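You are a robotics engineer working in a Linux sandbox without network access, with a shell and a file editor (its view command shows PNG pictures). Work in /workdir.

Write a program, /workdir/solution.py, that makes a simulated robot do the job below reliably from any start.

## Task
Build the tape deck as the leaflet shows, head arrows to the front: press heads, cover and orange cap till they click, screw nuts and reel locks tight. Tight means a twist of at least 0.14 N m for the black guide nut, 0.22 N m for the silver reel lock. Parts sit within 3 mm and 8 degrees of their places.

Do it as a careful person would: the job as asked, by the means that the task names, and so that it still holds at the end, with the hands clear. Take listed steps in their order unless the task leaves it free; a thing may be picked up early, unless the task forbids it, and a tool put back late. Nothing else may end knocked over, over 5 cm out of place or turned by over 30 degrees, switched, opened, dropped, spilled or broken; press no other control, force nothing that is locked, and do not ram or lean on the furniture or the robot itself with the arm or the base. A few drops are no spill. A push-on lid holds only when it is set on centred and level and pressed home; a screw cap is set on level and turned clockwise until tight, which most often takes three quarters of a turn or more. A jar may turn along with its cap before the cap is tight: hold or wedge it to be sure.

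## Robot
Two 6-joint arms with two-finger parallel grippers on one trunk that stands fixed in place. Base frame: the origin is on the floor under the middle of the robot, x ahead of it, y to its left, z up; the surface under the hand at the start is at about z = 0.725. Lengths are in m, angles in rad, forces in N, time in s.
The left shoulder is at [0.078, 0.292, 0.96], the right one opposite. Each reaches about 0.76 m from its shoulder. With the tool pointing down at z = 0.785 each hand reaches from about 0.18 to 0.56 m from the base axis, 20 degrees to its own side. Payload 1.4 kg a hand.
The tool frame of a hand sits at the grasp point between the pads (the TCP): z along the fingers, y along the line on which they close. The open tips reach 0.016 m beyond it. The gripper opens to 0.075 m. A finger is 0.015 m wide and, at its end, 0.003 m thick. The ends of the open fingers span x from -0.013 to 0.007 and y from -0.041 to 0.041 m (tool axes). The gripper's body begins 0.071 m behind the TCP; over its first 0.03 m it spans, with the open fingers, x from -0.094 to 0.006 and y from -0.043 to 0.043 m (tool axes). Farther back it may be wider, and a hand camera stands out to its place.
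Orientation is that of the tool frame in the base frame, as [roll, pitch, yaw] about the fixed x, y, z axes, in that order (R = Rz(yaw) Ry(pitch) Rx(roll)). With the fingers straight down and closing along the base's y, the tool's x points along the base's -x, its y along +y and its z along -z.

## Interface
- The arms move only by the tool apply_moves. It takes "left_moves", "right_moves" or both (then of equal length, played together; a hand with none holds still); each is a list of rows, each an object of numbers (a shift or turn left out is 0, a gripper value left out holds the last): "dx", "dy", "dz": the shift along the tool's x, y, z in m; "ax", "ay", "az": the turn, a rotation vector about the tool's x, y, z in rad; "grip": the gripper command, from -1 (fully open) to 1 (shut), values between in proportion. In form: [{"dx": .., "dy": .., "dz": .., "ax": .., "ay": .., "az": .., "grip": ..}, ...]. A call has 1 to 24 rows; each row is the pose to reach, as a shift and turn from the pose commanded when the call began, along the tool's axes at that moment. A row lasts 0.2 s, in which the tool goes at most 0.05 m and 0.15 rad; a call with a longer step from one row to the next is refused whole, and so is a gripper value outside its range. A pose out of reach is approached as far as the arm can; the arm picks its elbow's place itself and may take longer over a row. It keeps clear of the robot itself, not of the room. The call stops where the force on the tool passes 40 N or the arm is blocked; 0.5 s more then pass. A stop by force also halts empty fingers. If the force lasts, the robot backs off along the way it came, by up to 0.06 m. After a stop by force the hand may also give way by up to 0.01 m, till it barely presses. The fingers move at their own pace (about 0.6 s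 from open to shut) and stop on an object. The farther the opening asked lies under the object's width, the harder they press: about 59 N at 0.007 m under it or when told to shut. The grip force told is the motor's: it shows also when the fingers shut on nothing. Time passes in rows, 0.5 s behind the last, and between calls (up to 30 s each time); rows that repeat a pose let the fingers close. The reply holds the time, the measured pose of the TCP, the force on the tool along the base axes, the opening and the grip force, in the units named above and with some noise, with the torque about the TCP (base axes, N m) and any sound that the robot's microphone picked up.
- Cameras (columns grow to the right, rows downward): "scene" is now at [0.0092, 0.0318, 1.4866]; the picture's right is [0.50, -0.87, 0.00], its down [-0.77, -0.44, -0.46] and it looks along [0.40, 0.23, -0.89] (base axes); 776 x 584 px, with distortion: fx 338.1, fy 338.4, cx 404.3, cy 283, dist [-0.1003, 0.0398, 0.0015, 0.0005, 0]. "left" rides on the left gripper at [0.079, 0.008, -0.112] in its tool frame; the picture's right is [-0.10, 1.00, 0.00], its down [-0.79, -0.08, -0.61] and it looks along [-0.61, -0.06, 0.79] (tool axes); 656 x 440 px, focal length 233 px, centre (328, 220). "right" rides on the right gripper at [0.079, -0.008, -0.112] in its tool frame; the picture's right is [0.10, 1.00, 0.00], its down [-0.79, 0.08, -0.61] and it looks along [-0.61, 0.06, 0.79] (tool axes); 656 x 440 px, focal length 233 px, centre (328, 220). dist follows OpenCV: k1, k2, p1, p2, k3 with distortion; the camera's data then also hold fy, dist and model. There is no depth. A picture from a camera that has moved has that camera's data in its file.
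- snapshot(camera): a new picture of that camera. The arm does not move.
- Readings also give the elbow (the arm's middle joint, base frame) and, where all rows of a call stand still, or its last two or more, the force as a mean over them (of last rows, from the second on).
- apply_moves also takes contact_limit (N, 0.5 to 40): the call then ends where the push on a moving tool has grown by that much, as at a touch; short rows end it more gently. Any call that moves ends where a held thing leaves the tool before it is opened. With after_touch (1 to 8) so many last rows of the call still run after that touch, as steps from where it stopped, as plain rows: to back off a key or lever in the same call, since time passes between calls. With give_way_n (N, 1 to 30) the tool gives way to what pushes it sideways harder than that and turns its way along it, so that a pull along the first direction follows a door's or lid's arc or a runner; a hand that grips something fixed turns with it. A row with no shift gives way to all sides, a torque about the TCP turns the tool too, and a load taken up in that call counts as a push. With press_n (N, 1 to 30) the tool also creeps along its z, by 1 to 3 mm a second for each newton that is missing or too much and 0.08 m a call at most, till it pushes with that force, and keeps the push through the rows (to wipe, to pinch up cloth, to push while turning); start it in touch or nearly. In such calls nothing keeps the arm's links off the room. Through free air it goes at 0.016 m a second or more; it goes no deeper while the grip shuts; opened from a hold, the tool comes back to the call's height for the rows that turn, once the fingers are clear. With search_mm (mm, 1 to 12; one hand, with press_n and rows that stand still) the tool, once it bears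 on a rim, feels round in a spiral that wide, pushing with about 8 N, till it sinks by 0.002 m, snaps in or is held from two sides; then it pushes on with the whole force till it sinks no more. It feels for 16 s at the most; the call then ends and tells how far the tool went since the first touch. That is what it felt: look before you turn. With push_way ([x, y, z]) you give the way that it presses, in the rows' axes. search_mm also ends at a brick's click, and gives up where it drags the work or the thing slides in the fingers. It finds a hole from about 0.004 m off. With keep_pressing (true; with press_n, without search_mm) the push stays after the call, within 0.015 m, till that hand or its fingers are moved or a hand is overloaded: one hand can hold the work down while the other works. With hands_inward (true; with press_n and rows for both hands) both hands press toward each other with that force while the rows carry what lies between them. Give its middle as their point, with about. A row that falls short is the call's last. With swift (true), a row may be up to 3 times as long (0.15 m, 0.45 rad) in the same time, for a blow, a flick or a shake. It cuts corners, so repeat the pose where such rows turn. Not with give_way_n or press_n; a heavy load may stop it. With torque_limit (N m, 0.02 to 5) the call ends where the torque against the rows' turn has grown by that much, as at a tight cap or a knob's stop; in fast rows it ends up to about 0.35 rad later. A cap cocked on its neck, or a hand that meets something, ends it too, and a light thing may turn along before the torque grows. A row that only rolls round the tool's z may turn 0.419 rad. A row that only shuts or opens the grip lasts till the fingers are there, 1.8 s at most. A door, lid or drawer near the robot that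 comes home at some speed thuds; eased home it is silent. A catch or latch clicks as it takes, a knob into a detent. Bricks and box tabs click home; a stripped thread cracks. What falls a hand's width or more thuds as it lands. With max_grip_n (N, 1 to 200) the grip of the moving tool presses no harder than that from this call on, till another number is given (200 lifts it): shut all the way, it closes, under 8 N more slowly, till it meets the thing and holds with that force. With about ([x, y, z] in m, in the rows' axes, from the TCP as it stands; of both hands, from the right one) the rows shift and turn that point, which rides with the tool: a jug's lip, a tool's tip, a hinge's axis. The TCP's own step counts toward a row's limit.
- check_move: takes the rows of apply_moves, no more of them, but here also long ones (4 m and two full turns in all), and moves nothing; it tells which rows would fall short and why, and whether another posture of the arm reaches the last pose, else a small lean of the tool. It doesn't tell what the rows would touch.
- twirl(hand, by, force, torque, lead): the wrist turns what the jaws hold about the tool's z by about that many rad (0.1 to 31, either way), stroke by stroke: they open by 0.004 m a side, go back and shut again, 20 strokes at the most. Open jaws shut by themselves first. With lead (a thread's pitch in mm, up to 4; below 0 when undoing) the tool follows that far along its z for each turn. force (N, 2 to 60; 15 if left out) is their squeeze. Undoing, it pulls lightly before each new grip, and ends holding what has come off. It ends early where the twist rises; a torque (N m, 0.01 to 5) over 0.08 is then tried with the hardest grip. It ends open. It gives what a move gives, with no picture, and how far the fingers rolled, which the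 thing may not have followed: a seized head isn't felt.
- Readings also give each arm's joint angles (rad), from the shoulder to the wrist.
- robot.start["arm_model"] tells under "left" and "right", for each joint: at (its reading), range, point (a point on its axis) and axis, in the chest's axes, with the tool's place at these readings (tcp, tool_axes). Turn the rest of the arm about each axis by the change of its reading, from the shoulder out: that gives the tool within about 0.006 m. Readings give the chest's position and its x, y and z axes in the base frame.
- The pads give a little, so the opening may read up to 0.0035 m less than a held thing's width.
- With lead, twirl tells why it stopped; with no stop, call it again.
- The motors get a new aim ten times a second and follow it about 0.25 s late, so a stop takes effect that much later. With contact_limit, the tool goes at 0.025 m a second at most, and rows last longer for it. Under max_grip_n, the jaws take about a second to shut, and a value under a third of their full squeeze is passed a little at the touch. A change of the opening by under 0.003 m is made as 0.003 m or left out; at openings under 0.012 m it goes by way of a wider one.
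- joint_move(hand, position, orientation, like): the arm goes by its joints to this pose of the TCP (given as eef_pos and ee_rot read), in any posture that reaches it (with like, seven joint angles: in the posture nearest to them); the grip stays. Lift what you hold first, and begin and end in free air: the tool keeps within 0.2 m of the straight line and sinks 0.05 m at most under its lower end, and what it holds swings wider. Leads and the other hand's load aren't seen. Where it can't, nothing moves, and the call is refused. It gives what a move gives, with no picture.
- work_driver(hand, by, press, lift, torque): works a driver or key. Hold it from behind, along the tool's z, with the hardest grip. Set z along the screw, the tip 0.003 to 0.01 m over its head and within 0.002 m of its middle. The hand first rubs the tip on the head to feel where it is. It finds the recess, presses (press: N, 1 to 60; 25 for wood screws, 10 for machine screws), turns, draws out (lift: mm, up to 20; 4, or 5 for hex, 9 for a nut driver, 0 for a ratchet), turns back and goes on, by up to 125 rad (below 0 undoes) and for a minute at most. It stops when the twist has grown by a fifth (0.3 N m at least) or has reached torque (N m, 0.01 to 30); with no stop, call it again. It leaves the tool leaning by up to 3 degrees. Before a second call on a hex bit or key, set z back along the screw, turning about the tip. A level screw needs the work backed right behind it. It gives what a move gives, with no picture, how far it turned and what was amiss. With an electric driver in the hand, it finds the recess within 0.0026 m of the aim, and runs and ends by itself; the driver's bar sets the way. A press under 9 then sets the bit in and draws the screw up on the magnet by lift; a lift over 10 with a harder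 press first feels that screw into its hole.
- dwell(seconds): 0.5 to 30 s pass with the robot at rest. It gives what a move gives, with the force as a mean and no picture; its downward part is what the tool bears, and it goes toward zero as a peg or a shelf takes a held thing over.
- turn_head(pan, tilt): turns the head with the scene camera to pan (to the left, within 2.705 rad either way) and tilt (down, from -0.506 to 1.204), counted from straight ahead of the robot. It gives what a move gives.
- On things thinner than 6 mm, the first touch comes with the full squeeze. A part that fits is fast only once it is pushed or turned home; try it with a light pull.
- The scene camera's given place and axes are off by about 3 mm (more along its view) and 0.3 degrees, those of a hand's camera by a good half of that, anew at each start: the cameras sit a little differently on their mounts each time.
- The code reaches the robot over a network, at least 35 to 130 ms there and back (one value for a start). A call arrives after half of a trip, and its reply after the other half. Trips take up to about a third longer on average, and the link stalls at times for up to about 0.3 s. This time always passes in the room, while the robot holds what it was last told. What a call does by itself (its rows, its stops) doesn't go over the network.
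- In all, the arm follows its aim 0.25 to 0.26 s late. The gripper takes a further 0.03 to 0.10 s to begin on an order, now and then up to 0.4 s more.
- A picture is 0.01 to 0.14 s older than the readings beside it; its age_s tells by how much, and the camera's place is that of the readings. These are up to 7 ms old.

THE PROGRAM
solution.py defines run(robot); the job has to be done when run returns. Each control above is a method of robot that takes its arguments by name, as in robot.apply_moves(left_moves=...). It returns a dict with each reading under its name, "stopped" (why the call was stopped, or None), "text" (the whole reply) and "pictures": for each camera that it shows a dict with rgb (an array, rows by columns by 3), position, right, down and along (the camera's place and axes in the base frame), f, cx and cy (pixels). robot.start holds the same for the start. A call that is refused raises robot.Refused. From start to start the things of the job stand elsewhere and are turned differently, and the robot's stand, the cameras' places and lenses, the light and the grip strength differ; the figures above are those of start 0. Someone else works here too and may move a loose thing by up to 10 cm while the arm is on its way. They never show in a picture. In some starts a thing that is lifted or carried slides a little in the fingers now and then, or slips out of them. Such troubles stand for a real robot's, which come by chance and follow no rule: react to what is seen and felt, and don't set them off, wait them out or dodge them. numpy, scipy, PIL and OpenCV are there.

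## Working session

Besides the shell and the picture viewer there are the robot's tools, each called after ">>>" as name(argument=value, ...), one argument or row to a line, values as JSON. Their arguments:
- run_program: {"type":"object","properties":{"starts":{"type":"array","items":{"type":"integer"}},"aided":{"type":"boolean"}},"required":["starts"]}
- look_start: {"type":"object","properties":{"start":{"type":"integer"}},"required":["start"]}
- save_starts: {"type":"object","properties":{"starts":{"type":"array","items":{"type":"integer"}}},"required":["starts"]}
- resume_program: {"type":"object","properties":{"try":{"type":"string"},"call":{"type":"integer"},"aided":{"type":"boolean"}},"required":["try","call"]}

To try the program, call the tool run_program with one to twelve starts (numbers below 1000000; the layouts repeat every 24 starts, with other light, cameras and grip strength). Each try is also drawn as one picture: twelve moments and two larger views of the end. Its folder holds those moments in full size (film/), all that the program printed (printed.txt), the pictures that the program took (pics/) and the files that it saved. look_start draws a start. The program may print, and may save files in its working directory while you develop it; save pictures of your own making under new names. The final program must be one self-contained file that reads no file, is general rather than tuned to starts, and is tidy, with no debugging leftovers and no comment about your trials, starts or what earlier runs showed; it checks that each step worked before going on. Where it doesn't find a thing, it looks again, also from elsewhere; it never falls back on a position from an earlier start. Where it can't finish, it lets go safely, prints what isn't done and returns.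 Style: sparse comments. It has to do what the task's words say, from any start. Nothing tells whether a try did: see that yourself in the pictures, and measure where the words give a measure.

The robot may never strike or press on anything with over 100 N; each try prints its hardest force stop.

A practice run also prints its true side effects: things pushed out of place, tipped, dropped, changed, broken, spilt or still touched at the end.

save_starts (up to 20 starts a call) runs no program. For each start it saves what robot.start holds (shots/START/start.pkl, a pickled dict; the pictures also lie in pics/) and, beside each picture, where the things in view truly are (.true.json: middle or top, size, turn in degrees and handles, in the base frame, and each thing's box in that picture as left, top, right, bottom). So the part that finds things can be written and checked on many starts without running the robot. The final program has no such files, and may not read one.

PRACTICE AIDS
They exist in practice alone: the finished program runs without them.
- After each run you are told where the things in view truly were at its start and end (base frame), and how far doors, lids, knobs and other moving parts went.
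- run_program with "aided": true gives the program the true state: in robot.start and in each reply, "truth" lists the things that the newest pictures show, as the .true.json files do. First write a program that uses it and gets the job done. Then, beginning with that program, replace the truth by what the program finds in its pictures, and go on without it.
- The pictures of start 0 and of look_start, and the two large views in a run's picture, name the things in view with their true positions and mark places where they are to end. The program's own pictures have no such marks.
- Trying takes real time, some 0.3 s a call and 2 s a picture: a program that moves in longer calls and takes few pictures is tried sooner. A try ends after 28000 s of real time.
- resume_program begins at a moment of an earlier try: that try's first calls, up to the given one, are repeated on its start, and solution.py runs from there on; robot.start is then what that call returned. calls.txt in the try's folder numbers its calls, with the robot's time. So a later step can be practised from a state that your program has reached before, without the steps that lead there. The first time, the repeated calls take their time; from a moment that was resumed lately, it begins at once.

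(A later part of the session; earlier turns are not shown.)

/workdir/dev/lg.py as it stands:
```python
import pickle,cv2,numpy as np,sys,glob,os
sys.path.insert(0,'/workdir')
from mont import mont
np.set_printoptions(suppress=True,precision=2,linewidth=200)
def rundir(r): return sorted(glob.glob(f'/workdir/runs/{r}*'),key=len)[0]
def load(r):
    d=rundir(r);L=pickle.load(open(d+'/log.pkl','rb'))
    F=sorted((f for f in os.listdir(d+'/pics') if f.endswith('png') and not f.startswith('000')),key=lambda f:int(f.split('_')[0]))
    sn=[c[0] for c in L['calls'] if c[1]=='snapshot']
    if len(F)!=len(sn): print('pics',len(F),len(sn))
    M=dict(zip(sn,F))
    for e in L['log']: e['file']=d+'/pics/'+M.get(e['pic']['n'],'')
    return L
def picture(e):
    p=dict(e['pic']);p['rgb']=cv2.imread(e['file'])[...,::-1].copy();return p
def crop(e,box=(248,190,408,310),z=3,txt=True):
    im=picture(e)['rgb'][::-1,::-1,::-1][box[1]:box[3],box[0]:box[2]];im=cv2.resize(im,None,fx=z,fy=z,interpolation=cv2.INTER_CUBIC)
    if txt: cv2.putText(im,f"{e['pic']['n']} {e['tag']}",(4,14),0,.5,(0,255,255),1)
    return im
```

```bash
cd /workdir; tail -4 src/20_models.py; sed -n 1,66p src/30_vision.py; cat dev/trace.py; ls runs | tail -15
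```

```text
           + [Step(NUT, at, 26, 9, "screw", .14) for at in POSTS]
           + [Step(kind, at, 12, 32) for kind, at in zip((SILVER_REEL, GOLD_REEL), SPINDLES)]
           + [Step(LOCK, at, 34, 10, "screw", .22) for at in SPINDLES])
KINDS = sorted({step.kind for step in LEAFLET}, key=lambda kind: (-kind.radius, kind.name))

# ---------------------------------------------------------------- vision

def lens_pose(picture):
    axes = np.column_stack([picture[k] for k in ("right", "down", "along")])
    return frame(np.array(picture["position"]) * 1e3, Rotation.from_matrix(axes).as_rotvec())


class View:
    """A picture without distortion, and the camera's pose."""

    def __init__(self, picture, pose=None, gain=1.):
        self.f = picture["f"]
        self.centre = np.array([picture["cx"], picture["cy"]]) - .5
        self.rgb = np.float32(picture["rgb"])
        if np.any(picture.get("dist", 0)):
            lens = np.array([[self.f, 0, self.centre[0]], [0, self.f, self.centre[1]], [0, 0, 1]])
            real = lens.copy()
            real[1, 1] = picture.get("fy", self.f)
            self.rgb = cv2.undistort(self.rgb, real, np.array(picture["dist"]), None, lens)
        self.pose = lens_pose(picture) if pose is None else pose
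        self.gain = gain

    def moved(self, pose):
        view = copy.copy(self)
        view.pose = pose
        return view

    @cached_property
    def light(self):
        return np.log(cv2.GaussianBlur(np.float32(self.rgb * self.gain), (0, 0), .6) + 12)

    @cached_property
    def paints(self):
        """For each paint, how well each pixel agrees with it."""
        u, v = -np.diff(self.light, axis=2).transpose(2, 0, 1)
        odds = np.array([-((u - a) ** 2 + (v - b) ** 2) / (2 * .06 ** 2) for a, b in HUES.values()])
        odds = np.exp(odds - odds.max(0))
        paints = dict(zip(HUES, odds / odds.sum(0)))
        level = self.light.mean(2)
        glare, white = np.clip((self.rgb[..., 1:] - (225, 205)) / 15, 0, 1).transpose(2, 0, 1).astype(np.float32)
        neutral = paints["grey"] + paints["slate"]
        steel = np.maximum(paints["grey"] + np.clip(level - 4, .7, 1) * paints["slate"], glare * white)
        paints.update(black=neutral * np.clip((5.05 - level) / .65, .25, 1), grey=steel * (1 - .3 * glare),
                      steel=steel * np.clip((level - 3.5) / .9, 0, 1), brass=np.maximum(paints["brass"], .7 * glare),
                      slate=paints["slate"] + .3 * paints["grey"], red=paints["red"] + paints["pink"],
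                      ground=np.maximum(sum(paints[name] for name in ("board", "green", "wood", "brown")), glare),
                      plain=.4 + .6 * np.exp(-(self.slopes ** 2).sum((2, 3)) / .07 ** 2))
        return paints

    @cached_property
    def slopes(self):
        light = cv2.GaussianBlur(self.light, (0, 0), .9)
        return np.stack(np.gradient(light, axis=(1, 0)), 2)

    def project(self, T, points):
        """Pixels and camera coordinates of points given in the frame T."""
        A = inv(self.pose) @ T
        local = np.asarray(points, float) @ A[..., :3, :3].swapaxes(-1, -2) + (A[:, None, :3, 3] if A.ndim > 2 else A[:3, 3])
        return local[..., :2] / np.maximum(local[..., 2:], 5) * self.f + self.centre, local

    def sample(self, pixels, image=None, how=cv2.INTER_CUBIC):
        pixels = np.float32(pixels)
        return cv2.remap(self.rgb if image is None else image, pixels[..., 0], pixels[..., 1], how,
                         borderMode=cv2.BORDER_REPLICATE)


import traceback as _tb
class Traced(Job):
    tag = 'start'; step = None
    def true(s, kind, near):
        things = getattr(s.robot, 'things', None)
        if not things: return None
        for t in things:
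            if 'deck' in t['name']: s.TD = spin(t['yaw'] * DEG, (t['centre'][0] * 1e3, t['centre'][1] * 1e3, t['centre'][2] * 1e3 + 3))
        if not hasattr(s, 'TD'): return None
        C = s.deck @ inv(s.TD); c = [(put(C, np.array(t['centre']) * 1e3), t) for t in things if t['name'] == kind.name]
        if not c: return None
        p, t = min(c, key=lambda x: norm(x[0] - near))
        return p, t['yaw'] * DEG + yaw_of(C), t['tilt']
    def err(s, part):
        t = s.true(part.kind, part.centre)
        if t is None: return f"tilt {tilt_of(part.pose) / DEG:.0f}"
        return f"t-e {(t[0] - part.centre).round(1)}" + (f" yaw {wrap(t[1] - yaw_of(part.pose)) / DEG:.0f}" if part.kind.turns else '') + f" tilt {t[2]}/{tilt_of(part.pose) / DEG:.0f}"
    def align(s):
        before = s.arm.pose; s.aligned = Job.align(s)
        LOG.append(dict(tag=s.tag, pic=s.robot.pic, truth=getattr(s.robot, 'things', None), q=s.arm.q, tool=s.arm.pose, cam=s.camera, deck=s.deck, board=s.board, opening=s.arm.opening,
                        aligned=s.aligned >= .6, aim=s.arm.aim, gain=s.arm.gain, done=[LEAFLET.index(x) for x in s.done], step=s.step, held=s.held and (s.held.kind.name, s.held.pose)))
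        P('   look', s.tag, '' if s.aligned >= .6 else 'NOT ALIGNED', twist(before, s.arm.pose)[:3], round(s.aligned, 2))
        return s.aligned
    def orient(s): P('ORIENT'); Job.orient(s)
    def survey(s, kinds, near=None):
        s.tag = 'survey'; Job.survey(s, kinds, near)
        P('SURVEY', [k.name for k in s.missing(kinds)], '; '.join(f"{p.kind.name.split()[-2][:5]} {p.kind.name.split()[-1]} {p.score:.2f} {p.centre.round()} t{tilt_of(p.pose) / DEG:.0f}" for p in s.loose()))
    def inspect(s, part):
        s.tag = 'above'; r = Job.inspect(s, part)
        P(' inspect', r and f"{r.score:.2f} moved {(r.centre - part.centre).round(1)} {s.err(r)}" or f"None at {part.centre.round()} was {part.score:.2f}", [(p.kind.name, round(float(p.score), 2)) for p in s.sightings if p.overlaps(part) and p is not r] or ''); return r
    def feel(s, h):
        C = Job.feel(s, h); p = s.arm.pose[:3, 3]; P(' feel', h, 'corr', (p - put(inv(C), p)).round(1), 'tips', fingertips(s.arm.pose, s.arm.opening)[:, 2].min() - h, 'Fz', s.arm.force[2], 'mount', s.arm.calibration.x[18:21].round(1), 'base', (s.arm.calibration.x[15:17] / DEG).round(2)); return C
    def find_between_fingers(s, part, guess):
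        r = Job.find_between_fingers(s, part, guess)
        P('  between', 'blind' if r is part else round(float(r.score), 2), s.err(r), 'miss', twist(s.arm.pose, frame(r.centre) @ s.grip)[:3].round(1)); return r
    def approach(s, step):
        r = part, take, place, direct = Job.approach(s, step); c = s.arm.calibration; s.grip = frame(-part.centre) @ take.pose
        P(' plan', direct, part.centre.round(), 'pitch', round(pitch_of(take.pose) / DEG), 'take', round(take.cost), round(take.opening), (c.reading(take.pose) / DEG).round(), 'place', round(place.cost), round(place.opening), (c.reading(place.pose) / DEG).round()); return r
    def pick(s, part, take):
        s.tag = 'pick'; Job.pick(s, part, take); P(' picked', s.arm.opening, 'tips', fingertips(s.arm.pose, s.arm.opening)[:, 2].min() - s.load.low)
    def watch_load(s, *a):
        old = s.load; Job.watch_load(s, *a); LOG[-1]['held'] = (s.held.kind.name, s.held.pose); LOG[-1]['taken'] = s.taken
        P('  load', s.held.score, 'ch', (s.load.centre - old.centre).round(1), s.err(s.load), *(('off', s.offset(LEAFLET[s.step]).round(1)) if s.tag == 'hover' else ()))
    def line_up(s, step, turn, aside, *a):
        s.tag = 'hover'; n = s.robot.n; Job.line_up(s, step, turn, aside, *a); s.aside = aside; s.passes = (s.robot.n - n) // 2
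    def set_on(s, *a): s.tag = 'hover'; return Job.set_on(s, *a)
    def release(s, *a, **k): s.tag = 'after'; return Job.release(s, *a, **k)
    def set_down(s, place): P(' SETDOWN'); Job.set_down(s, place)
    def peck(s, step):
        e = s.err(s.load); d = Job.peck(s, step); P(' PECK', s.passes, s.aside[:2].round(1), 'depth', d, 'off', s.offset(step)[:2].round(1), 'F', s.arm.force, e); return d
    def click_home(s, step):
        n = len(s.robot.calls); r = Job.click_home(s, step); P(' CLICK', r, len(s.robot.calls) - n, repr(s.arm.heard), s.offset(step).round(1)); return r
    def start_thread(s, step):
        h = heading_of(s.arm.pose); n = len(s.robot.calls); r = Job.start_thread(s, step); P(' THREAD', r, 'turned', round(wrap(h - heading_of(s.arm.pose)) / DEG), s.offset(step).round(1), [(c[3]['left_eef_pos'][2], c[3]['left_contact_force'][2]) for c in s.robot.calls[n:]]); return r
    def lower(s, step):
        r = Job.lower(s, step); P(' lowered', r, s.offset(step).round(1), s.arm.force); return r
    def regrip(s, foot, *a):
        m, f = s.arm.torque[2], s.arm.force; h = heading_of(s.arm.pose); Job.regrip(s, foot, *a)
        P('  stroke M', m, 'F', f, 'from', round(h / DEG), 'to', round(heading_of(s.arm.pose) / DEG), 'pads', (put(s.arm.pose, (0, 0, 10)) - foot).round(1), s.arm.opening)
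    def tighten(s, step, foot):
        n = len(s.robot.calls); h = heading_of(s.arm.pose); r = Job.tighten(s, step, foot)
        P(' TIGHTEN', r, wrap(h - heading_of(s.arm.pose)) / DEG, [c[3]['left_ft_torque'][2] for c in s.robot.calls[n:]], s.robot.calls[-1][3]['left_gripper_force']); return r
    def sitting(s, step):
        s.tag = 'after'; p = Job.sitting(s, step); t = s.true(step.kind, p.centre); m = twist(s.seat(step), p.pose)
        P(' SITS', p.score, m[:3].round(1), round(m[5] / DEG), 'truth', t and ((t[0] - put(s.seat(step), step.kind.middle)).round(1), round(wrap(t[1] - yaw_of(s.deck)) / DEG), t[2])); return p
    def carry_out(s, step):
        s.step = LEAFLET.index(step); P('==', s.step, step.kind.name, 'clock', s.robot.clock, 'cpu', round(_time.process_time())); Job.carry_out(s, step); dump()
    def give_up(s, part): P(' GIVEUP', part.score, part.centre.round(), round(tilt_of(part.pose) / DEG)); Job.give_up(s, part)
    def resume(s, step): P('RESUME'); return Job.resume(s, step)
_print = print
def print(*a, **k):
    if 'file' not in k: _print(R_.n, 'PRINT', *a, file=_out, flush=True)
    _print(*a, **k)
_run = run
def traced(robot, job):
    global R_, Job
    R_ = robot = Rec(robot); base = Job; P('layout', layout(robot))
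    made = job(robot)
    try:
        for stage in (made.build, made.withdraw):
            try: stage()
            except (Setback, robot.Refused) as trouble: print(f"Stopped: {trouble}")
        print('todo', len(made.todo))
    except Exception: P(_tb.format_exc()); print(_tb.format_exc()[-500:])
    P('END', robot.clock, _time.process_time()); dump()
020_start6
020_start7
020_start8
021_start1
021_start11
021_start12
021_start15
021_start2
021_start22
021_start23
021_start3
021_start5
021_start6
021_start7
021_start8
```

```bash
cd /workdir; for s in 2; do echo == $s; cat runs/021_start$s/printed.txt | tail -20 | cut -c1-200; tail -45 runs/021_start$s/out.txt | cut -c1-220; done
```

```text
== 2
head cover: stopped in row 9 (left hand): the held thing left the tool; the commanded pose is now the measured one
line 1474, in go
    stopped = self.arm.go(**options)
  File "solution.py", line 1138, in go
    stopped = self.read(self.robot.apply_moves(**{self.side + "_moves": rows}, **options))
                        ~~~~~~~~~~~~~~~~~~~~~~^^^^^^^^^^^^^^^^^^^^^^^^^^^^^^^^^^^^^^^^^^^
  File "solution.py", line 2072, in g
    if s.clock > CAP_ or _time.process_time() > 450: raise TimeoutError('dev cap')
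                                                     ^^^^^^^^^^^^^^^^^^^^^^^^^^^^^
TimeoutError: dev cap

    try: s.carry_out(s.todo[0]); s.tick_off()
         ~~~~~~~~~~~^^^^^^^^^^^
  File "solution.py", line 2155, in carry_out
    s.step = LEAFLET.index(step); P('==', s.step, step.kind.name, 'clock', s.robot.clock, 'cpu', round(_time.process_time())); Job.carry_out(s, step); dump()
                                                                                                                               ~~~~~~~~~~~~~^^^^^^^^^
  File "solution.py", line 2033, in carry_out
    self.persist(step.kind.name, lambda again: again and self.resume(step) or self.mount(step))
    ~~~~~~~~~~~~^^^^^^^^^^^^^^^^^^^^^^^^^^^^^^^^^^^^^^^^^^^^^^^^^^^^^^^^^^^^^^^^^^^^^^^^^^^^^^^
  File "solution.py", line 2018, in persist
    return action(attempt > 0)
  File "solution.py", line 2033, in <lambda>
    self.persist(step.kind.name, lambda again: again and self.resume(step) or self.mount(step))
                                                                              ~~~~~~~~~~^^^^^^
  File "solution.py", line 1980, in mount
    place = self.fetch(step)
  File "solution.py", line 1810, in fetch
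    part, take, place, direct = self.approach(step)
                                ~~~~~~~~~~~~~^^^^^^
  File "solution.py", line 2125, in approach
    r = part, take, place, direct = Job.approach(s, step); c = s.arm.calibration; s.grip = frame(-part.centre) @ take.pose
                                    ~~~~~~~~~~~~^^^^^^^^^
  File "solution.py", line 1716, in approach
    self.go()
    ~~~~~~~^^
  File "solution.py", line 1474, in go
    stopped = self.arm.go(**options)
  File "solution.py", line 1138, in go
    stopped = self.read(self.robot.apply_moves(**{self.side + "_moves": rows}, **options))
                        ~~~~~~~~~~~~~~~~~~~~~~^^^^^^^^^^^^^^^^^^^^^^^^^^^^^^^^^^^^^^^^^^^
  File "solution.py", line 2072, in g
    if s.clock > CAP_ or _time.process_time() > 450: raise TimeoutError('dev cap')
                                                     ^^^^^^^^^^^^^^^^^^^^^^^^^^^^^
TimeoutError: dev cap

196 PRINT line 1474, in go
    stopped = self.arm.go(**options)
  File "solution.py", line 1138, in go
    stopped = self.read(self.robot.apply_moves(**{self.side + "_moves": rows}, **options))
                        ~~~~~~~~~~~~~~~~~~~~~~^^^^^^^^^^^^^^^^^^^^^^^^^^^^^^^^^^^^^^^^^^^
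  File "solution.py", line 2072, in g
    if s.clock > CAP_ or _time.process_time() > 450: raise TimeoutError('dev cap')
                                                     ^^^^^^^^^^^^^^^^^^^^^^^^^^^^^
TimeoutError: dev cap

196 END 783.9 452.55
```

```bash
cd /workdir; for s in 2 22 1; do echo == $s; n=$(grep -n "== 3 " runs/021_start$s/out.txt | cut -d: -f1); sed -n "$n,\$p" runs/021_start$s/out.txt | grep -v "^ *File\|^  *[~^a-z]\|^$\|look [a-z]* *\[" | sed 's/  */ /g' | sed 's/\(SURVEY [^]]*\]\).*\(head cover[^;]*\).*/\1 \2/' | cut -c1-200; done
```

```text
== 2
131 == 3 head cover clock 244.8 cpu 39
134 look above NOT ALIGNED [0. 0. 0.] 0
134 inspect None at [513. -1. 751.] was 0.86 [('head cover', 0.53)]
136 inspect 0.94 moved [ 1.7 0.8 -0.8] tilt 0 
136 plan True [496. 24. 750.] pitch 10 take 35 56 [-34. 69. -47. -28. -7. -53.] place 40 56 [ -3. 32. 9. -40. -9. -88.]
138 between 0.92 tilt 0 miss [ 0.8 1.3 -2.2]
140 between 0.93 tilt 0 miss [-0.9 1.8 -2.9]
142 between 0.94 tilt 0 miss [-1.1 1. -2.7]
144 between 0.95 tilt 0 miss [ 0.2 -0.8 -0.2]
146 load 0.88 ch [ 0.3 0.5 -0.1] tilt 0
146 picked 37.4 tips 16.05
147 !! apply the held thing left the tool; the commanded pose is now the 
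147 PRINT head cover: stopped in row 9 (left hand): the held thing left the tool; the commanded pose is now the measured one
147 RESUME
152 SITS 0.03 [ 0. -0.1 6.5] -179 truth None
154 SURVEY [] head cover 0.67 [475. 34. 759.] t125
157 inspect 0.48 moved [-0.6 -0.5 1.2] tilt 123 
160 inspect None at [474. 34. 760.] was 0.48 
160 GIVEUP 0.33 [ 608. -145. 739.] 0
160 GIVEUP 0.31 [ 693. -131. 749.] 113
176 look survey NOT ALIGNED [0. 0. 0.] 0
180 look survey NOT ALIGNED [0. 0. 0.] 0
182 look survey NOT ALIGNED [0. 0. 0.] 0
188 look survey NOT ALIGNED [0. 0. 0.] 0
188 SURVEY ['head cover'] head cover 0.39 [474. 34. 760.] t125
190 inspect 0.41 moved [-0. -3.4 -0.4] tilt 123 
193 inspect None at [474. 31. 760.] was 0.41 
196 inspect None at [504. 548. 762.] was 0.32 
196 Traceback (most recent call last):
TimeoutError: dev cap
196 PRINT line 1474, in go
TimeoutError: dev cap
196 END 783.9 452.55
== 22
128 == 3 head cover clock 349.7 cpu 111
130 look above NOT ALIGNED [0. 0. 0.] 0
130 inspect 0.87 moved [ 1.2 -2. -0.8] tilt 0 
130 plan True [513. 50. 752.] pitch 5 take 31 56 [-33. 68. -45. -30. -5. -58.] place 32 56 [ -5. 38. -2. -45. -1. -4.]
132 look pick NOT ALIGNED [0. 0. 0.] 0
132 between 0.75 tilt 0 miss [-0.2 1.4 -0.4]
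134 look pick NOT ALIGNED [0. 0. 0.] 0
134 load 0.73 ch [-0.3 0.4 0. ] tilt 0
134 picked 37.2 tips 16.7
134 TESTDROP (-45, 70)
136 PRINT head cover: test drop
136 RESUME
140 SITS 0.04 [0.2 0. 5.1] 180 truth None
142 look above NOT ALIGNED [0. 0. 0.] 0
142 inspect None at [612. -82. 740.] was 0.39 
144 look survey NOT ALIGNED [0. 0. 0.] 0
153 look survey NOT ALIGNED [0. 0. 0.] 0
161 look survey NOT ALIGNED [0. 0. 0.] 0
165 look survey NOT ALIGNED [0. 0. 0.] 0
169 Traceback (most recent call last):
TimeoutError: dev cap
169 PRINT line 1474, in go
TimeoutError: dev cap
169 END 757.4 469.85
== 1
85 == 3 head cover clock 170.7 cpu 27
88 look above NOT ALIGNED [0. 0. 0.] 0
88 inspect 0.77 moved [-0.1 -1.5 1.5] tilt 0 
88 plan True [513. 1. 753.] pitch 25 take 37 56 [-30. 70. -48. -33. -22. -57.] place 46 56 [ 5. 34. 5. -35. -25. -94.]
90 look pick NOT ALIGNED [0. 0. 0.] 0
90 between 0.81 tilt 0 miss [-0.3 -0.3 2.6]
92 look pick NOT ALIGNED [0. 0. 0.] 0
92 between 0.83 tilt 0 miss [0.1 0.1 0.5]
94 look pick NOT ALIGNED [0. 0. 0.] 0
94 load 0.84 ch [-0.3 -0.6 0.3] tilt 1
94 picked 37.2 tips 15.4
94 TESTDROP (-70, 60)
96 PRINT head cover: test drop
96 RESUME
100 SITS 0.03 [ 0. -0.1 6.7] -180 truth None
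111 look survey NOT ALIGNED [0. 0. 0.] 0
115 look survey NOT ALIGNED [0. 0. 0.] 0
119 look survey NOT ALIGNED [0. 0. 0.] 0
131 look survey NOT ALIGNED [0. 0. 0.] 0
131 SURVEY ['head cover'] head cover 0.45 [314. 880. 748.] t125
134 look above NOT ALIGNED [0. 0. 0.] 0.56
134 inspect None at [314. 880. 748.] was 0.45 
134 GIVEUP 0.44 [ 611. -103. 757.] 0
136 inspect None at [403. 620. 757.] was 0.36 
139 look above NOT ALIGNED [0. 0. 0.] 0
139 inspect None at [ 401. -100. 783.] was 0.33 
139 GIVEUP 0.33 [ 647. -147. 740.] 0
139 Traceback (most recent call last):
TimeoutError: dev cap
139 PRINT line 1474, in go
TimeoutError: dev cap
139 END 680.0 456.79
```

```bash
cd /workdir; cat dev/show.py; cat /tmp/p1.py; python dev/show.py wide 021_start2 146 152 154 157 160 190
```

```text
# show.py run n1 n2 ... : crops round the fingers, with the model's held part drawn in
import sys;sys.path.insert(0,'/workdir/dev')
from lg import *
from core import *
K={k.name:k for k in KINDS}
def draw(e,parts=(),box=(248,180,408,300),z=3,gamma=.8):
    p=picture(e);v=View(p,e['cam']);im=np.uint8(255*(p['rgb']/255)**gamma)[::-1,::-1,::-1][box[1]:box[3],box[0]:box[2]];im=cv2.resize(im,None,fx=z,fy=z,interpolation=cv2.INTER_CUBIC)
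    parts=list(parts)+([(K[e['held'][0]],e['cam']@e['held'][1])] if e.get('held') else [])
    for k,T in parts:
        ed=v.visible_edges(k.shape,T,gripper(e['opening']).at(e['tool']))
        for u in v.project(T,ed[:,:3])[0]: cv2.circle(im,tuple(np.int32(((np.array([655,439])-u-box[:2]+.5)*z-.5).round())),1,(255,0,255),-1)
    cv2.putText(im,f"{e['pic']['n']} {e['tag']}",(4,14),0,.5,(0,255,255),1);return im
if __name__=='__main__':
    ims=[];box=(248,180,408,300);z=3
    for a in sys.argv[1:]:
        if a=='wide': box=(128,110,528,410);z=1.2
        elif a=='full': box=(0,0,656,440);z=.75
        elif a=='near': box=(248,180,408,300);z=3
        elif '_' in a: L=load(a)
        else: ims.append(draw(min(L['log'],key=lambda e:abs(e['pic']['n']-int(a))),box=box,z=z))
    mont(ims,'/workdir/v/a.png',3)
import sys;sys.path.insert(0,'/workdir/dev')
from plans import *
for n in map(int,sys.argv[1:]):
  for roll,yaw in ((90,88),(-90,88),(48,60),(-48,100),(48,90),(133,-88),(180,80),(180,20),(25,90)):
    J=world(n);J.done,J.todo=LEAFLET[:3],LEAFLET[3:];c=[p for p in J.sightings if p.kind is COVER][0];t0=time.time();s=f'{n} {roll}'
    c=Part(COVER,resting(COVER,spin(yaw*DEG)@frame(turn=(roll*DEG,0,0)),np.array([*c.centre[:2],737])));J.sightings=[p for p in J.sightings if p.kind is not COVER];cal=J.arm.calibration
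    for k in range(5):
        pl=J.planner(c);r=pl.holds(LEAFLET[3])
        if not r: s+=' NONE';break
        take,place,d=r;T=place.pose@inv(take.pose)@c.pose
        s+=f" | s{pl.slack} {take.cost:.0f} p{pitch_of(take.pose)/DEG:.0f} r{np.arcsin(take.pose[2,1])/DEG:.0f} > {place.cost:.0f} p{pitch_of(place.pose)/DEG:.0f} t{tilt_of(T)/DEG:.0f} e{abs(T[2,0]):.0f}"+(' V' if pl.part_unseen(take.pose)>15 else '')
        if d: break
        if abs(T[2,0])<.5 and .3<tilt_of(T)<1.3: T=resting(COVER,spin(yaw_of(T))@rolled(np.sign(T[2,1])*48),np.array([*put(T,COVER.middle)[:2],725]))
        c=Part(COVER,T);J.arm.q=cal.reading(place.pose)
    print(s,f'{time.time()-t0:.0f}s',flush=True)
```

View /workdir/v/a.png

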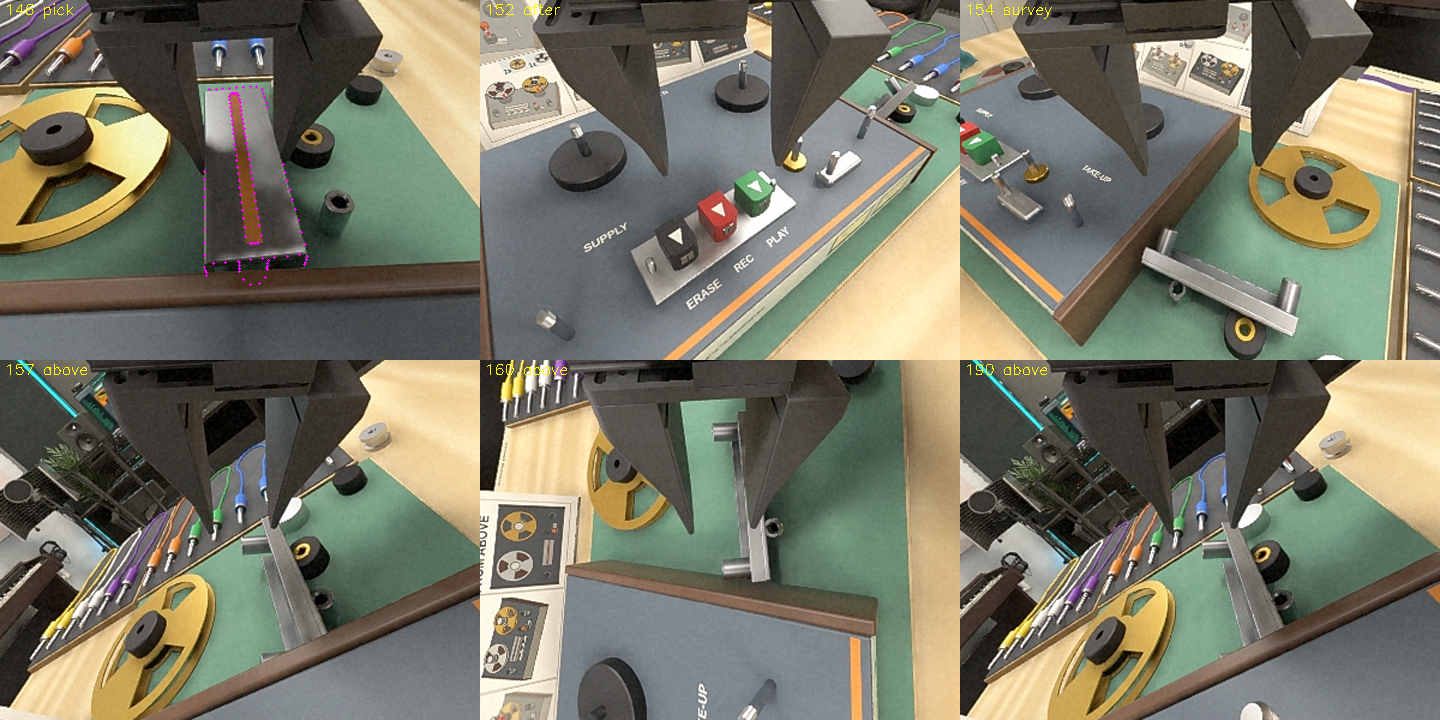

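```bash
cd /workdir; python dev/show.py wide 021_start22 140 144 147 149 151 153 155 157 159; cp v/a.png v/b.png; python dev/show.py wide 021_start1 100 103 105 107 109 111 113 115 117
```

```text
(no output)
```

View /workdir/v/b.png

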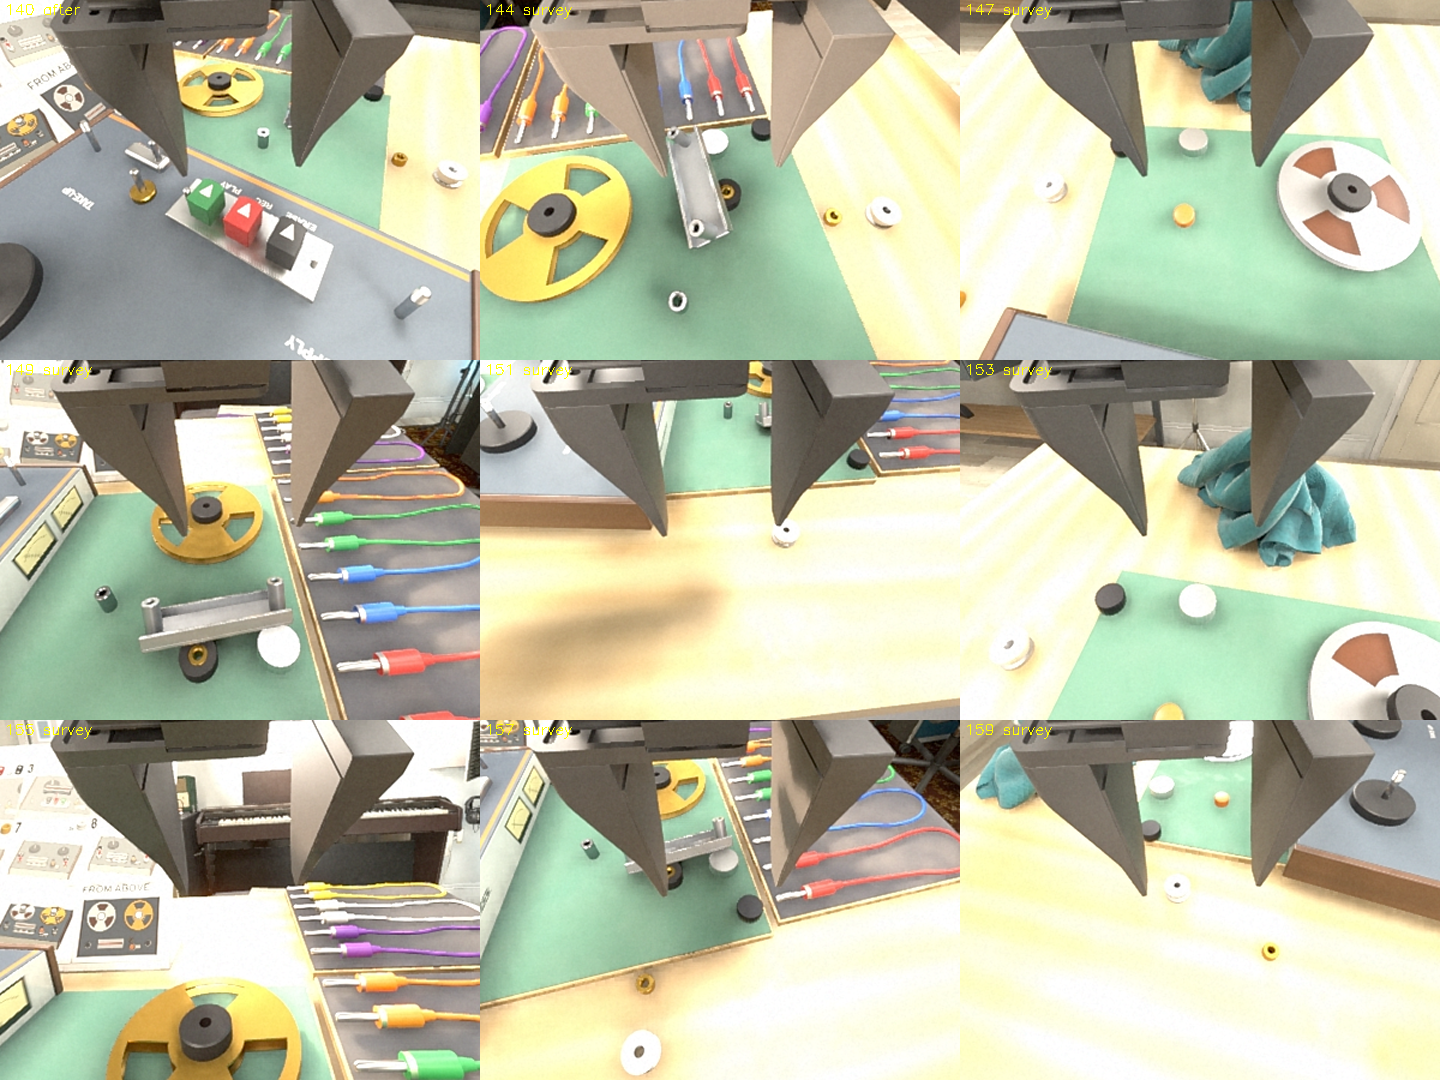

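View /workdir/v/a.png

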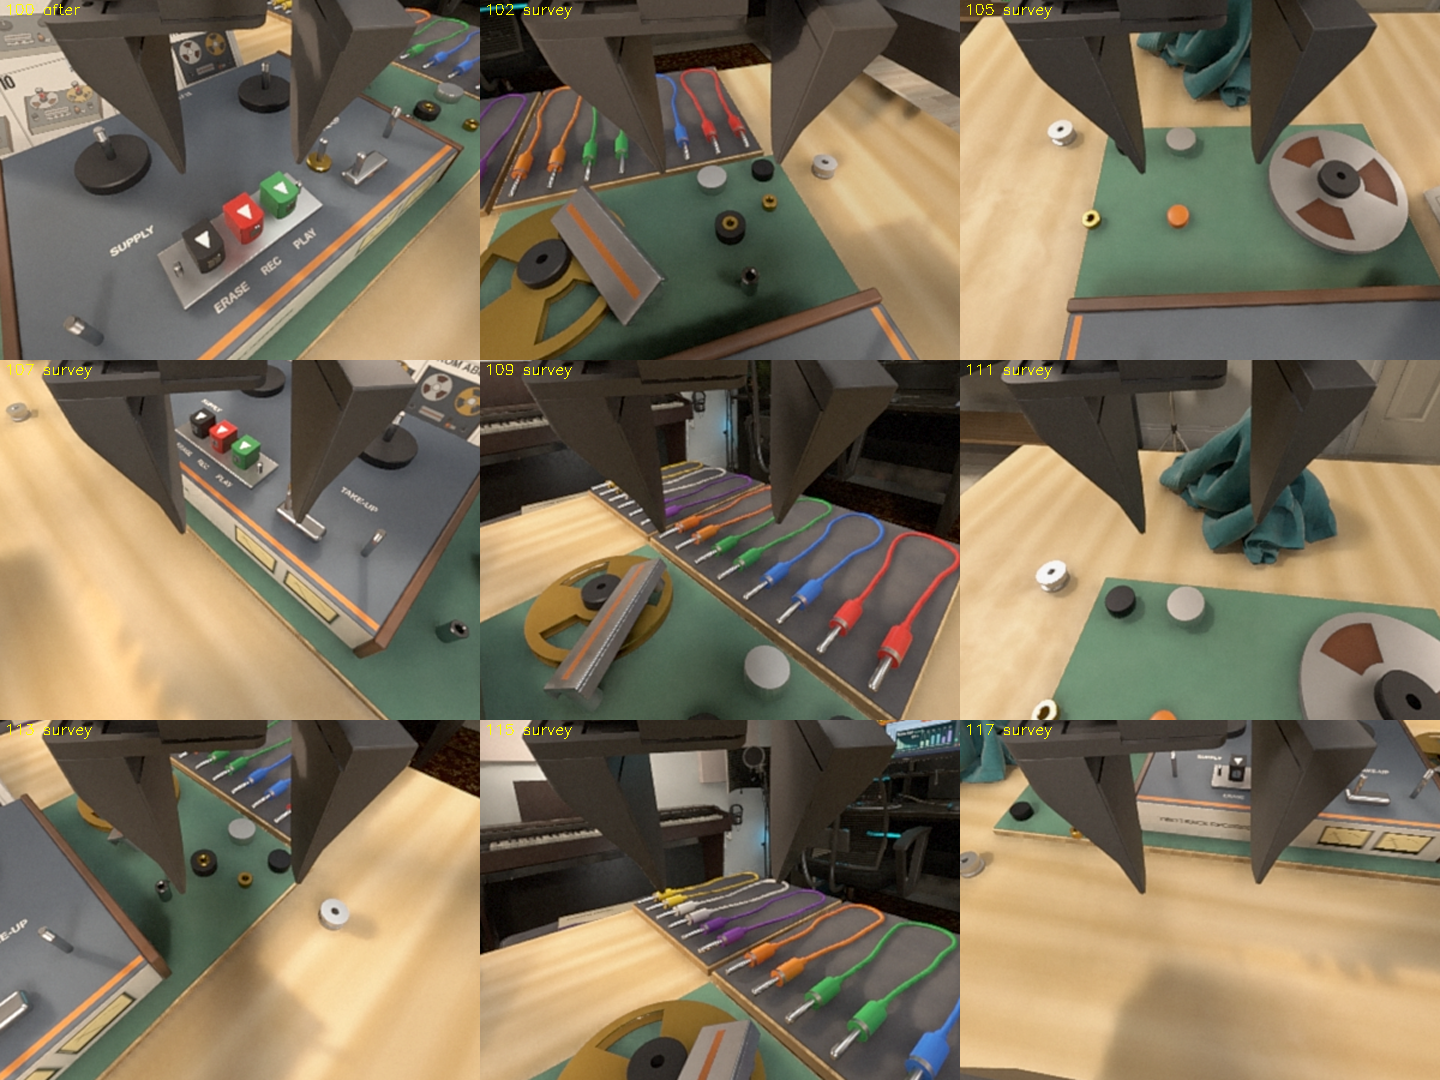

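```bash
cd /workdir; cat dev/reg.py dev/cmp.py dev/fallen.py dev/plans.py dev/lg.py; ls runs | tr '\n' ' '
```

```text
# reg.py out.pkl [kind-substring...]: close looks of run 019 against the truth
import sys;sys.path.insert(0,'/workdir/dev')
from off import *
def truth(e,kind):
    d=[t for t in e['truth'] or [] if 'deck' in t['name']]
    return d,[t for t in e['truth'] or [] if t['name']==kind.name]
def cases(runs,tags=('above',),per=2):
    for r in runs:
        L=load(r);cnt={};TD=None
        for e in L['log']:
            for t in e['truth'] or []:
                if 'deck' in t['name']: TD=spin(t['yaw']*DEG,(t['centre'][0]*1e3,t['centre'][1]*1e3,t['centre'][2]*1e3+3))
            if e['tag'] not in tags or e['step'] is None or TD is None or e['held']: continue
            kind=LEAFLET[e['step']].kind;C=e['deck']@inv(TD)
            c=[(put(C,np.array(t['centre'])*1e3),t) for t in e['truth'] or [] if t['name']==kind.name]
            if not c: continue
            p,t=min(c,key=lambda x:norm(x[0]-e['tool'][:3,3]))
            if norm(p-e['tool'][:3,3])>75: continue
            key=(e['step'],t['tilt']>20);cnt[key]=cnt.get(key,0)+1
            if cnt[key]<=per: yield r,e,kind,p,t
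RUNS=[f'019_start{n}' for n in (0,2,3,5,6,7,11,22,23)]
if __name__=='__main__':
    R={};want=sys.argv[2:]
    for r,e,kind,p,t in cases(RUNS):
        if want and not any(w in kind.name for w in want): continue
        J=job(e);spot=np.r_[p[:2]+(3,-2),J.ground().top(p[None])[0]]
        f=J.match(J.view,J.hand()+J.fixtures(),kind,spot,12,True)
        R[r[4:],e['pic']['n'],kind.name]=(f.score,f.centre-p,tilt_of(f.pose)/DEG,t['tilt'])
    pickle.dump(R,open(sys.argv[1],'wb'))
import sys,pickle,numpy as np
np.set_printoptions(suppress=True,precision=1)
A,B=(pickle.load(open(f,'rb')) for f in sys.argv[1:3]);K={}
def bad(v,name):
    d=abs(v[2]-v[3]);d=min(d,abs(180-v[2]-v[3])) if any(w in name for w in('roller','spacer','sleeve')) and 'cap' not in name.split() else d
    return d>12 or v[0]<.4 or np.linalg.norm(v[1][:2])>6
for k in B:
    if k not in A: continue
    a,b=A[k],B[k];K.setdefault(k[2],[]).append((a[0],b[0],np.linalg.norm(a[1][:2]),np.linalg.norm(b[1][:2])))
    if bad(a,k[2]) or bad(b,k[2]) or np.linalg.norm(a[1]-b[1])>1.5: print(*k,f"true {a[3]} | {a[0]:.2f} {a[1]} t{a[2]:.0f} | {b[0]:.2f} {b[1]} t{b[2]:.0f}")
for k,v in K.items(): v=np.array(v);print(k,len(v),'mean',v.mean(0).round(2).tolist(),'min',v[:,:2].min(0).round(2).tolist())
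import sys;sys.path.insert(0,'/workdir/dev')
from scanall import *
C={2:(348,506,738),5:(351,525,738),6:(360,46,740),15:(347,21,738)}
def data():
    for n,c in C.items():
        L=load(f'016_start{n}')
        for e in L['log']:
            if e['tag']=='data':
                J=job(L,e,n);yield n,e,J,View(picture(e),e['cam'],e['gain']),gripper(e['opening']).at(e['tool'])+J.fixtures(),np.array(c,float)
def shot(e,v,c,parts=(),txt='',size=150):
    px,loc=v.project(np.eye(4),c[None]);h=int(24*v.f/loc[0,2]);u=np.array([655,439])-px[0];x,y=np.clip(u.round().astype(int),h,[655-h,439-h]);z=size/2/h
    im=cv2.resize(picture(e)['rgb'][::-1,::-1,::-1][y-h:y+h,x-h:x+h],(size,size),interpolation=cv2.INTER_CUBIC)
    for p in parts:
        ed=v.visible_edges(p.kind.shape,p.pose,gripper(e['opening']).at(e['tool']))
        for u in v.project(p.pose,ed[:,:3])[0]: cv2.circle(im,tuple(np.int32(((np.array([655,439])-u-(x-h,y-h)+.5)*z-.5).round())),0,(255,0,255),-1)
    cv2.putText(im,txt,(2,10),0,.38,(0,0,255),1);return im
if __name__=='__main__':
    mont([shot(e,v,c,txt=f"{n} {e['pic']['n']} p{pitch_of(e['tool'])/DEG:.0f}") for n,e,J,v,bl,c in data()],'/workdir/v/a.png',10)
# plans for every step of a layout, from the truth
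import sys;sys.path.insert(0,'/workdir/dev')
from old import *
import json,time,types
def world(n):
    st=pickle.load(open(f'/workdir/shots/{n}/start.pkl','rb'));T=[]
    for c in('scene','left','right'):
        for t in json.load(open(f'/workdir/shots/{n}/pics/000_{c}.true.json'))['things']:
            if not any(t['centre']==u['centre'] for u in T): T.append(t)
    J=Job(types.SimpleNamespace(start=st));J.arm=J.arms[0];D=tpose([t for t in T if 'deck' in t['name']][0]);D[2,3]=787;J.arm.calibration.deck=D
    y=320 if D[1,3]>300 else 270;x=570 if n==23 else 520;J.board=frame((x,y,737));J.view=View(st['pictures']['left']);K={k.name:k for k in KINDS}
    for t in T:
        if t['name'] in K:
            k=K[t['name']];R=spin(t['yaw']*DEG)@frame(turn=(TIP[0]*t['tilt']*DEG,TIP[1]*t['tilt']*DEG,0));J.sightings.append(Part(k,frame(np.array(t['centre'])*1e3)@R@frame(-k.middle)))
    for k,p in((COVER,(x-9,y-268,737)),(CAP,(x-68,y+240,737))):
        if not any(s.kind is k for s in J.sightings): J.sightings.append(Part(k,spin(-np.pi/2,p)))
    J.arm.q=J.arm.linkage.angles(frame((440,300,880))@tool_turn(0,0))
    return J
TIP=(1,0)
if __name__=='__main__':
  for n in map(int,sys.argv[1:]):
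    J=world(n);t0=time.time();print('layout',n,len(list(J.planner().lookouts(J.board[:3,3]))),round(time.time()-t0,1))
    for step in LEAFLET:
        parts=[p for p in J.loose() if p.kind is step.kind];t0=time.time()
        if parts:
            part=min(parts,key=lambda p:norm(p.centre-J.seat(step)[:3,3]));pl=J.planner(part);take,place=pl.direct(step) if part.upright else (None,None);d=take is not None
            if not d: take,place=pl.by_table()
            c=J.arm.calibration;pit=lambda T:round(np.arcsin(T[:3,2]@spin(heading_of(T))[:3,0])/DEG)
            s=f"{d} p{pit(take.pose)}/{pit(place.pose)} {take.cost:.0f} {take.opening:.0f} {(c.reading(take.pose)/DEG).round()} | {place.cost:.0f} {place.opening:.0f} {(c.reading(place.pose)/DEG).round()}" if take else 'NONE'
            if take and pl.part_unseen(take.pose)>15: V=pl.vantage(take.pose);s+=f' VANT h{heading_of(V)/DEG:.0f} p{pit(V)} {pl.part_unseen(lift(V,-ABOVE))} risk {pl.risk(take.pose,take.opening):.0f}'
            J.sightings.remove(part)
        else: s='-'
        if step.fixing=='screw':
            pl=J.planner();s+=' runs '+str([len(pl.free_headings(J.seat(step)[:3,3],4,p,step.kind.size[0]+22)) for p in PITCHES[PITCHES>=0]])
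        print('  ',step.kind.name[-12:],s,round(time.time()-t0,1));J.tick_off()
import pickle,cv2,numpy as np,sys,glob,os
sys.path.insert(0,'/workdir')
from mont import mont
np.set_printoptions(suppress=True,precision=2,linewidth=200)
def rundir(r): return sorted(glob.glob(f'/workdir/runs/{r}*'),key=len)[0]
def load(r):
    d=rundir(r);L=pickle.load(open(d+'/log.pkl','rb'))
    F=sorted((f for f in os.listdir(d+'/pics') if f.endswith('png') and not f.startswith('000')),key=lambda f:int(f.split('_')[0]))
    sn=[c[0] for c in L['calls'] if c[1]=='snapshot']
    if len(F)!=len(sn): print('pics',len(F),len(sn))
    M=dict(zip(sn,F))
    for e in L['log']: e['file']=d+'/pics/'+M.get(e['pic']['n'],'')
    return L
def picture(e):
    p=dict(e['pic']);p['rgb']=cv2.imread(e['file'])[...,::-1].copy();return p
def crop(e,box=(248,190,408,310),z=3,txt=True):
    im=picture(e)['rgb'][::-1,::-1,::-1][box[1]:box[3],box[0]:box[2]];im=cv2.resize(im,None,fx=z,fy=z,interpolation=cv2.INTER_CUBIC)
    if txt: cv2.putText(im,f"{e['pic']['n']} {e['tag']}",(4,14),0,.5,(0,255,255),1)
    return im
002_start1 004_start0 005_start7 006_start0 006_start12 006_start7 007_start7 008_start7 009_start7 010_start0 010_start1 010_start10 010_start12 010_start13 010_start19 010_start9 011_start0 011_start1 011_start12 011_start13 011_start2 011_start3 011_start7 011_start9 012_start2 013_start0 013_start1 013_start2 013_start3 014_start0 014_start1 014_start11 014_start2 014_start22 014_start3 014_start6 014_start7 015_start1 016_start15 016_start2 016_start26 016_start29 016_start30 016_start39 016_start5 016_start54 016_start6 017_start11 017_start2 017_start3 018_start11 018_start2 018_start3 019_start0 019_start11 019_start15 019_start2 019_start22 019_start23 019_start3 019_start5 019_start6 019_start7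 020_start1 020_start11 020_start12 020_start15 020_start2 020_start22 020_start23 020_start3 020_start5 020_start6 020_start7 020_start8 021_start1 021_start11 021_start12 021_start15 021_start2 021_start22 021_start23 021_start3 021_start5 021_start6 021_start7 021_start8 
```

```bash
cd /workdir; for r in runs/01[6-9]* runs/02*; do [ -f $r/out.txt ] && grep -H "PRINT head cover\|TESTDROP" $r/out.txt | sed 's/runs.//; s/.out.txt//' | cut -c1-110; done; echo; for r in runs/01[4-9]* runs/02*; do [ -f $r/out.txt ] && grep -H "PRINT.*left the tool" $r/out.txt | sed 's/runs.//; s/.out.txt//; s/: stopped.*//' | cut -c1-110; done
```

```text
018_start11:117 PRINT head cover: stopped in row 8 (left hand): the held thing left the tool; the commanded po
018_start11:271 PRINT head cover: the fingers do not get a good hold of it
018_start11:296 PRINT head cover: the fingers do not get a good hold of it
018_start11:321 PRINT head cover: the fingers do not get a good hold of it
018_start11:358 PRINT head cover: the fingers do not get a good hold of it
018_start11:399 PRINT head cover: the fingers do not get a good hold of it
018_start2:116 PRINT head cover: stopped in row 8 (left hand): the held thing left the tool; the commanded pos
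018_start2:148 PRINT head cover: it is not to be found
018_start2:207 PRINT head cover: it is not to be found
018_start2:292 PRINT head cover: the fingers do not get a good hold of it
018_start2:313 PRINT head cover: the fingers do not get a good hold of it
018_start2:334 PRINT head cover: the fingers do not get a good hold of it
019_start11:194 PRINT head cover: it does not go on
019_start15:175 PRINT head cover: it is not between the fingers
019_start15:322 PRINT head cover: none is found that can be taken
019_start15:443 PRINT head cover: none is found that can be taken
019_start15:567 PRINT head cover: none is found that can be taken
019_start15:689 PRINT head cover: none is found that can be taken
019_start15:809 PRINT head cover: none is found that can be taken
019_start7:111 PRINT head cover: stopped in row 7 (left hand): the held thing left the tool; the commanded pos
019_start7:155 PRINT head cover: the fingers do not get a good hold of it
019_start7:184 PRINT head cover: the fingers do not get a good hold of it
019_start7:205 PRINT head cover: the fingers do not get a good hold of it
019_start7:226 PRINT head cover: the fingers do not get a good hold of it
019_start7:245 PRINT head cover: the fingers do not get a good hold of it
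020_start11:167 TESTDROP (-35, 0)
020_start11:169 PRINT head cover: test drop
020_start12:117 TESTDROP (45, 45)
020_start12:119 PRINT head cover: test drop
020_start22:150 TESTDROP (-45, 70)
020_start22:152 PRINT head cover: test drop
020_start7:111 TESTDROP (35, 0)
020_start7:113 PRINT head cover: test drop
021_start1:94 TESTDROP (-70, 60)
021_start1:96 PRINT head cover: test drop
021_start11:113 TESTDROP (-35, 0)
021_start11:115 PRINT head cover: test drop
021_start12:120 TESTDROP (-27, 0)
021_start12:122 PRINT head cover: test drop
021_start2:147 PRINT head cover: stopped in row 9 (left hand): the held thing left the tool; the commanded pos
021_start22:134 TESTDROP (-45, 70)
021_start22:136 PRINT head cover: test drop
021_start7:112 TESTDROP (70, 50)
021_start7:112 PRINT head cover: a pose is out of reach
021_start7:129 PRINT head cover: stopped in row 7 (left hand): the held thing left the tool; the commanded pos

018_start11:117 PRINT head cover
018_start2:116 PRINT head cover
019_start2:566 PRINT empty gold reel
019_start3:821 PRINT empty gold reel
019_start7:111 PRINT head cover
021_start2:147 PRINT head cover
021_start6:510 PRINT empty gold reel
021_start7:129 PRINT head cover
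021_start7:687 PRINT silver reel lock
```

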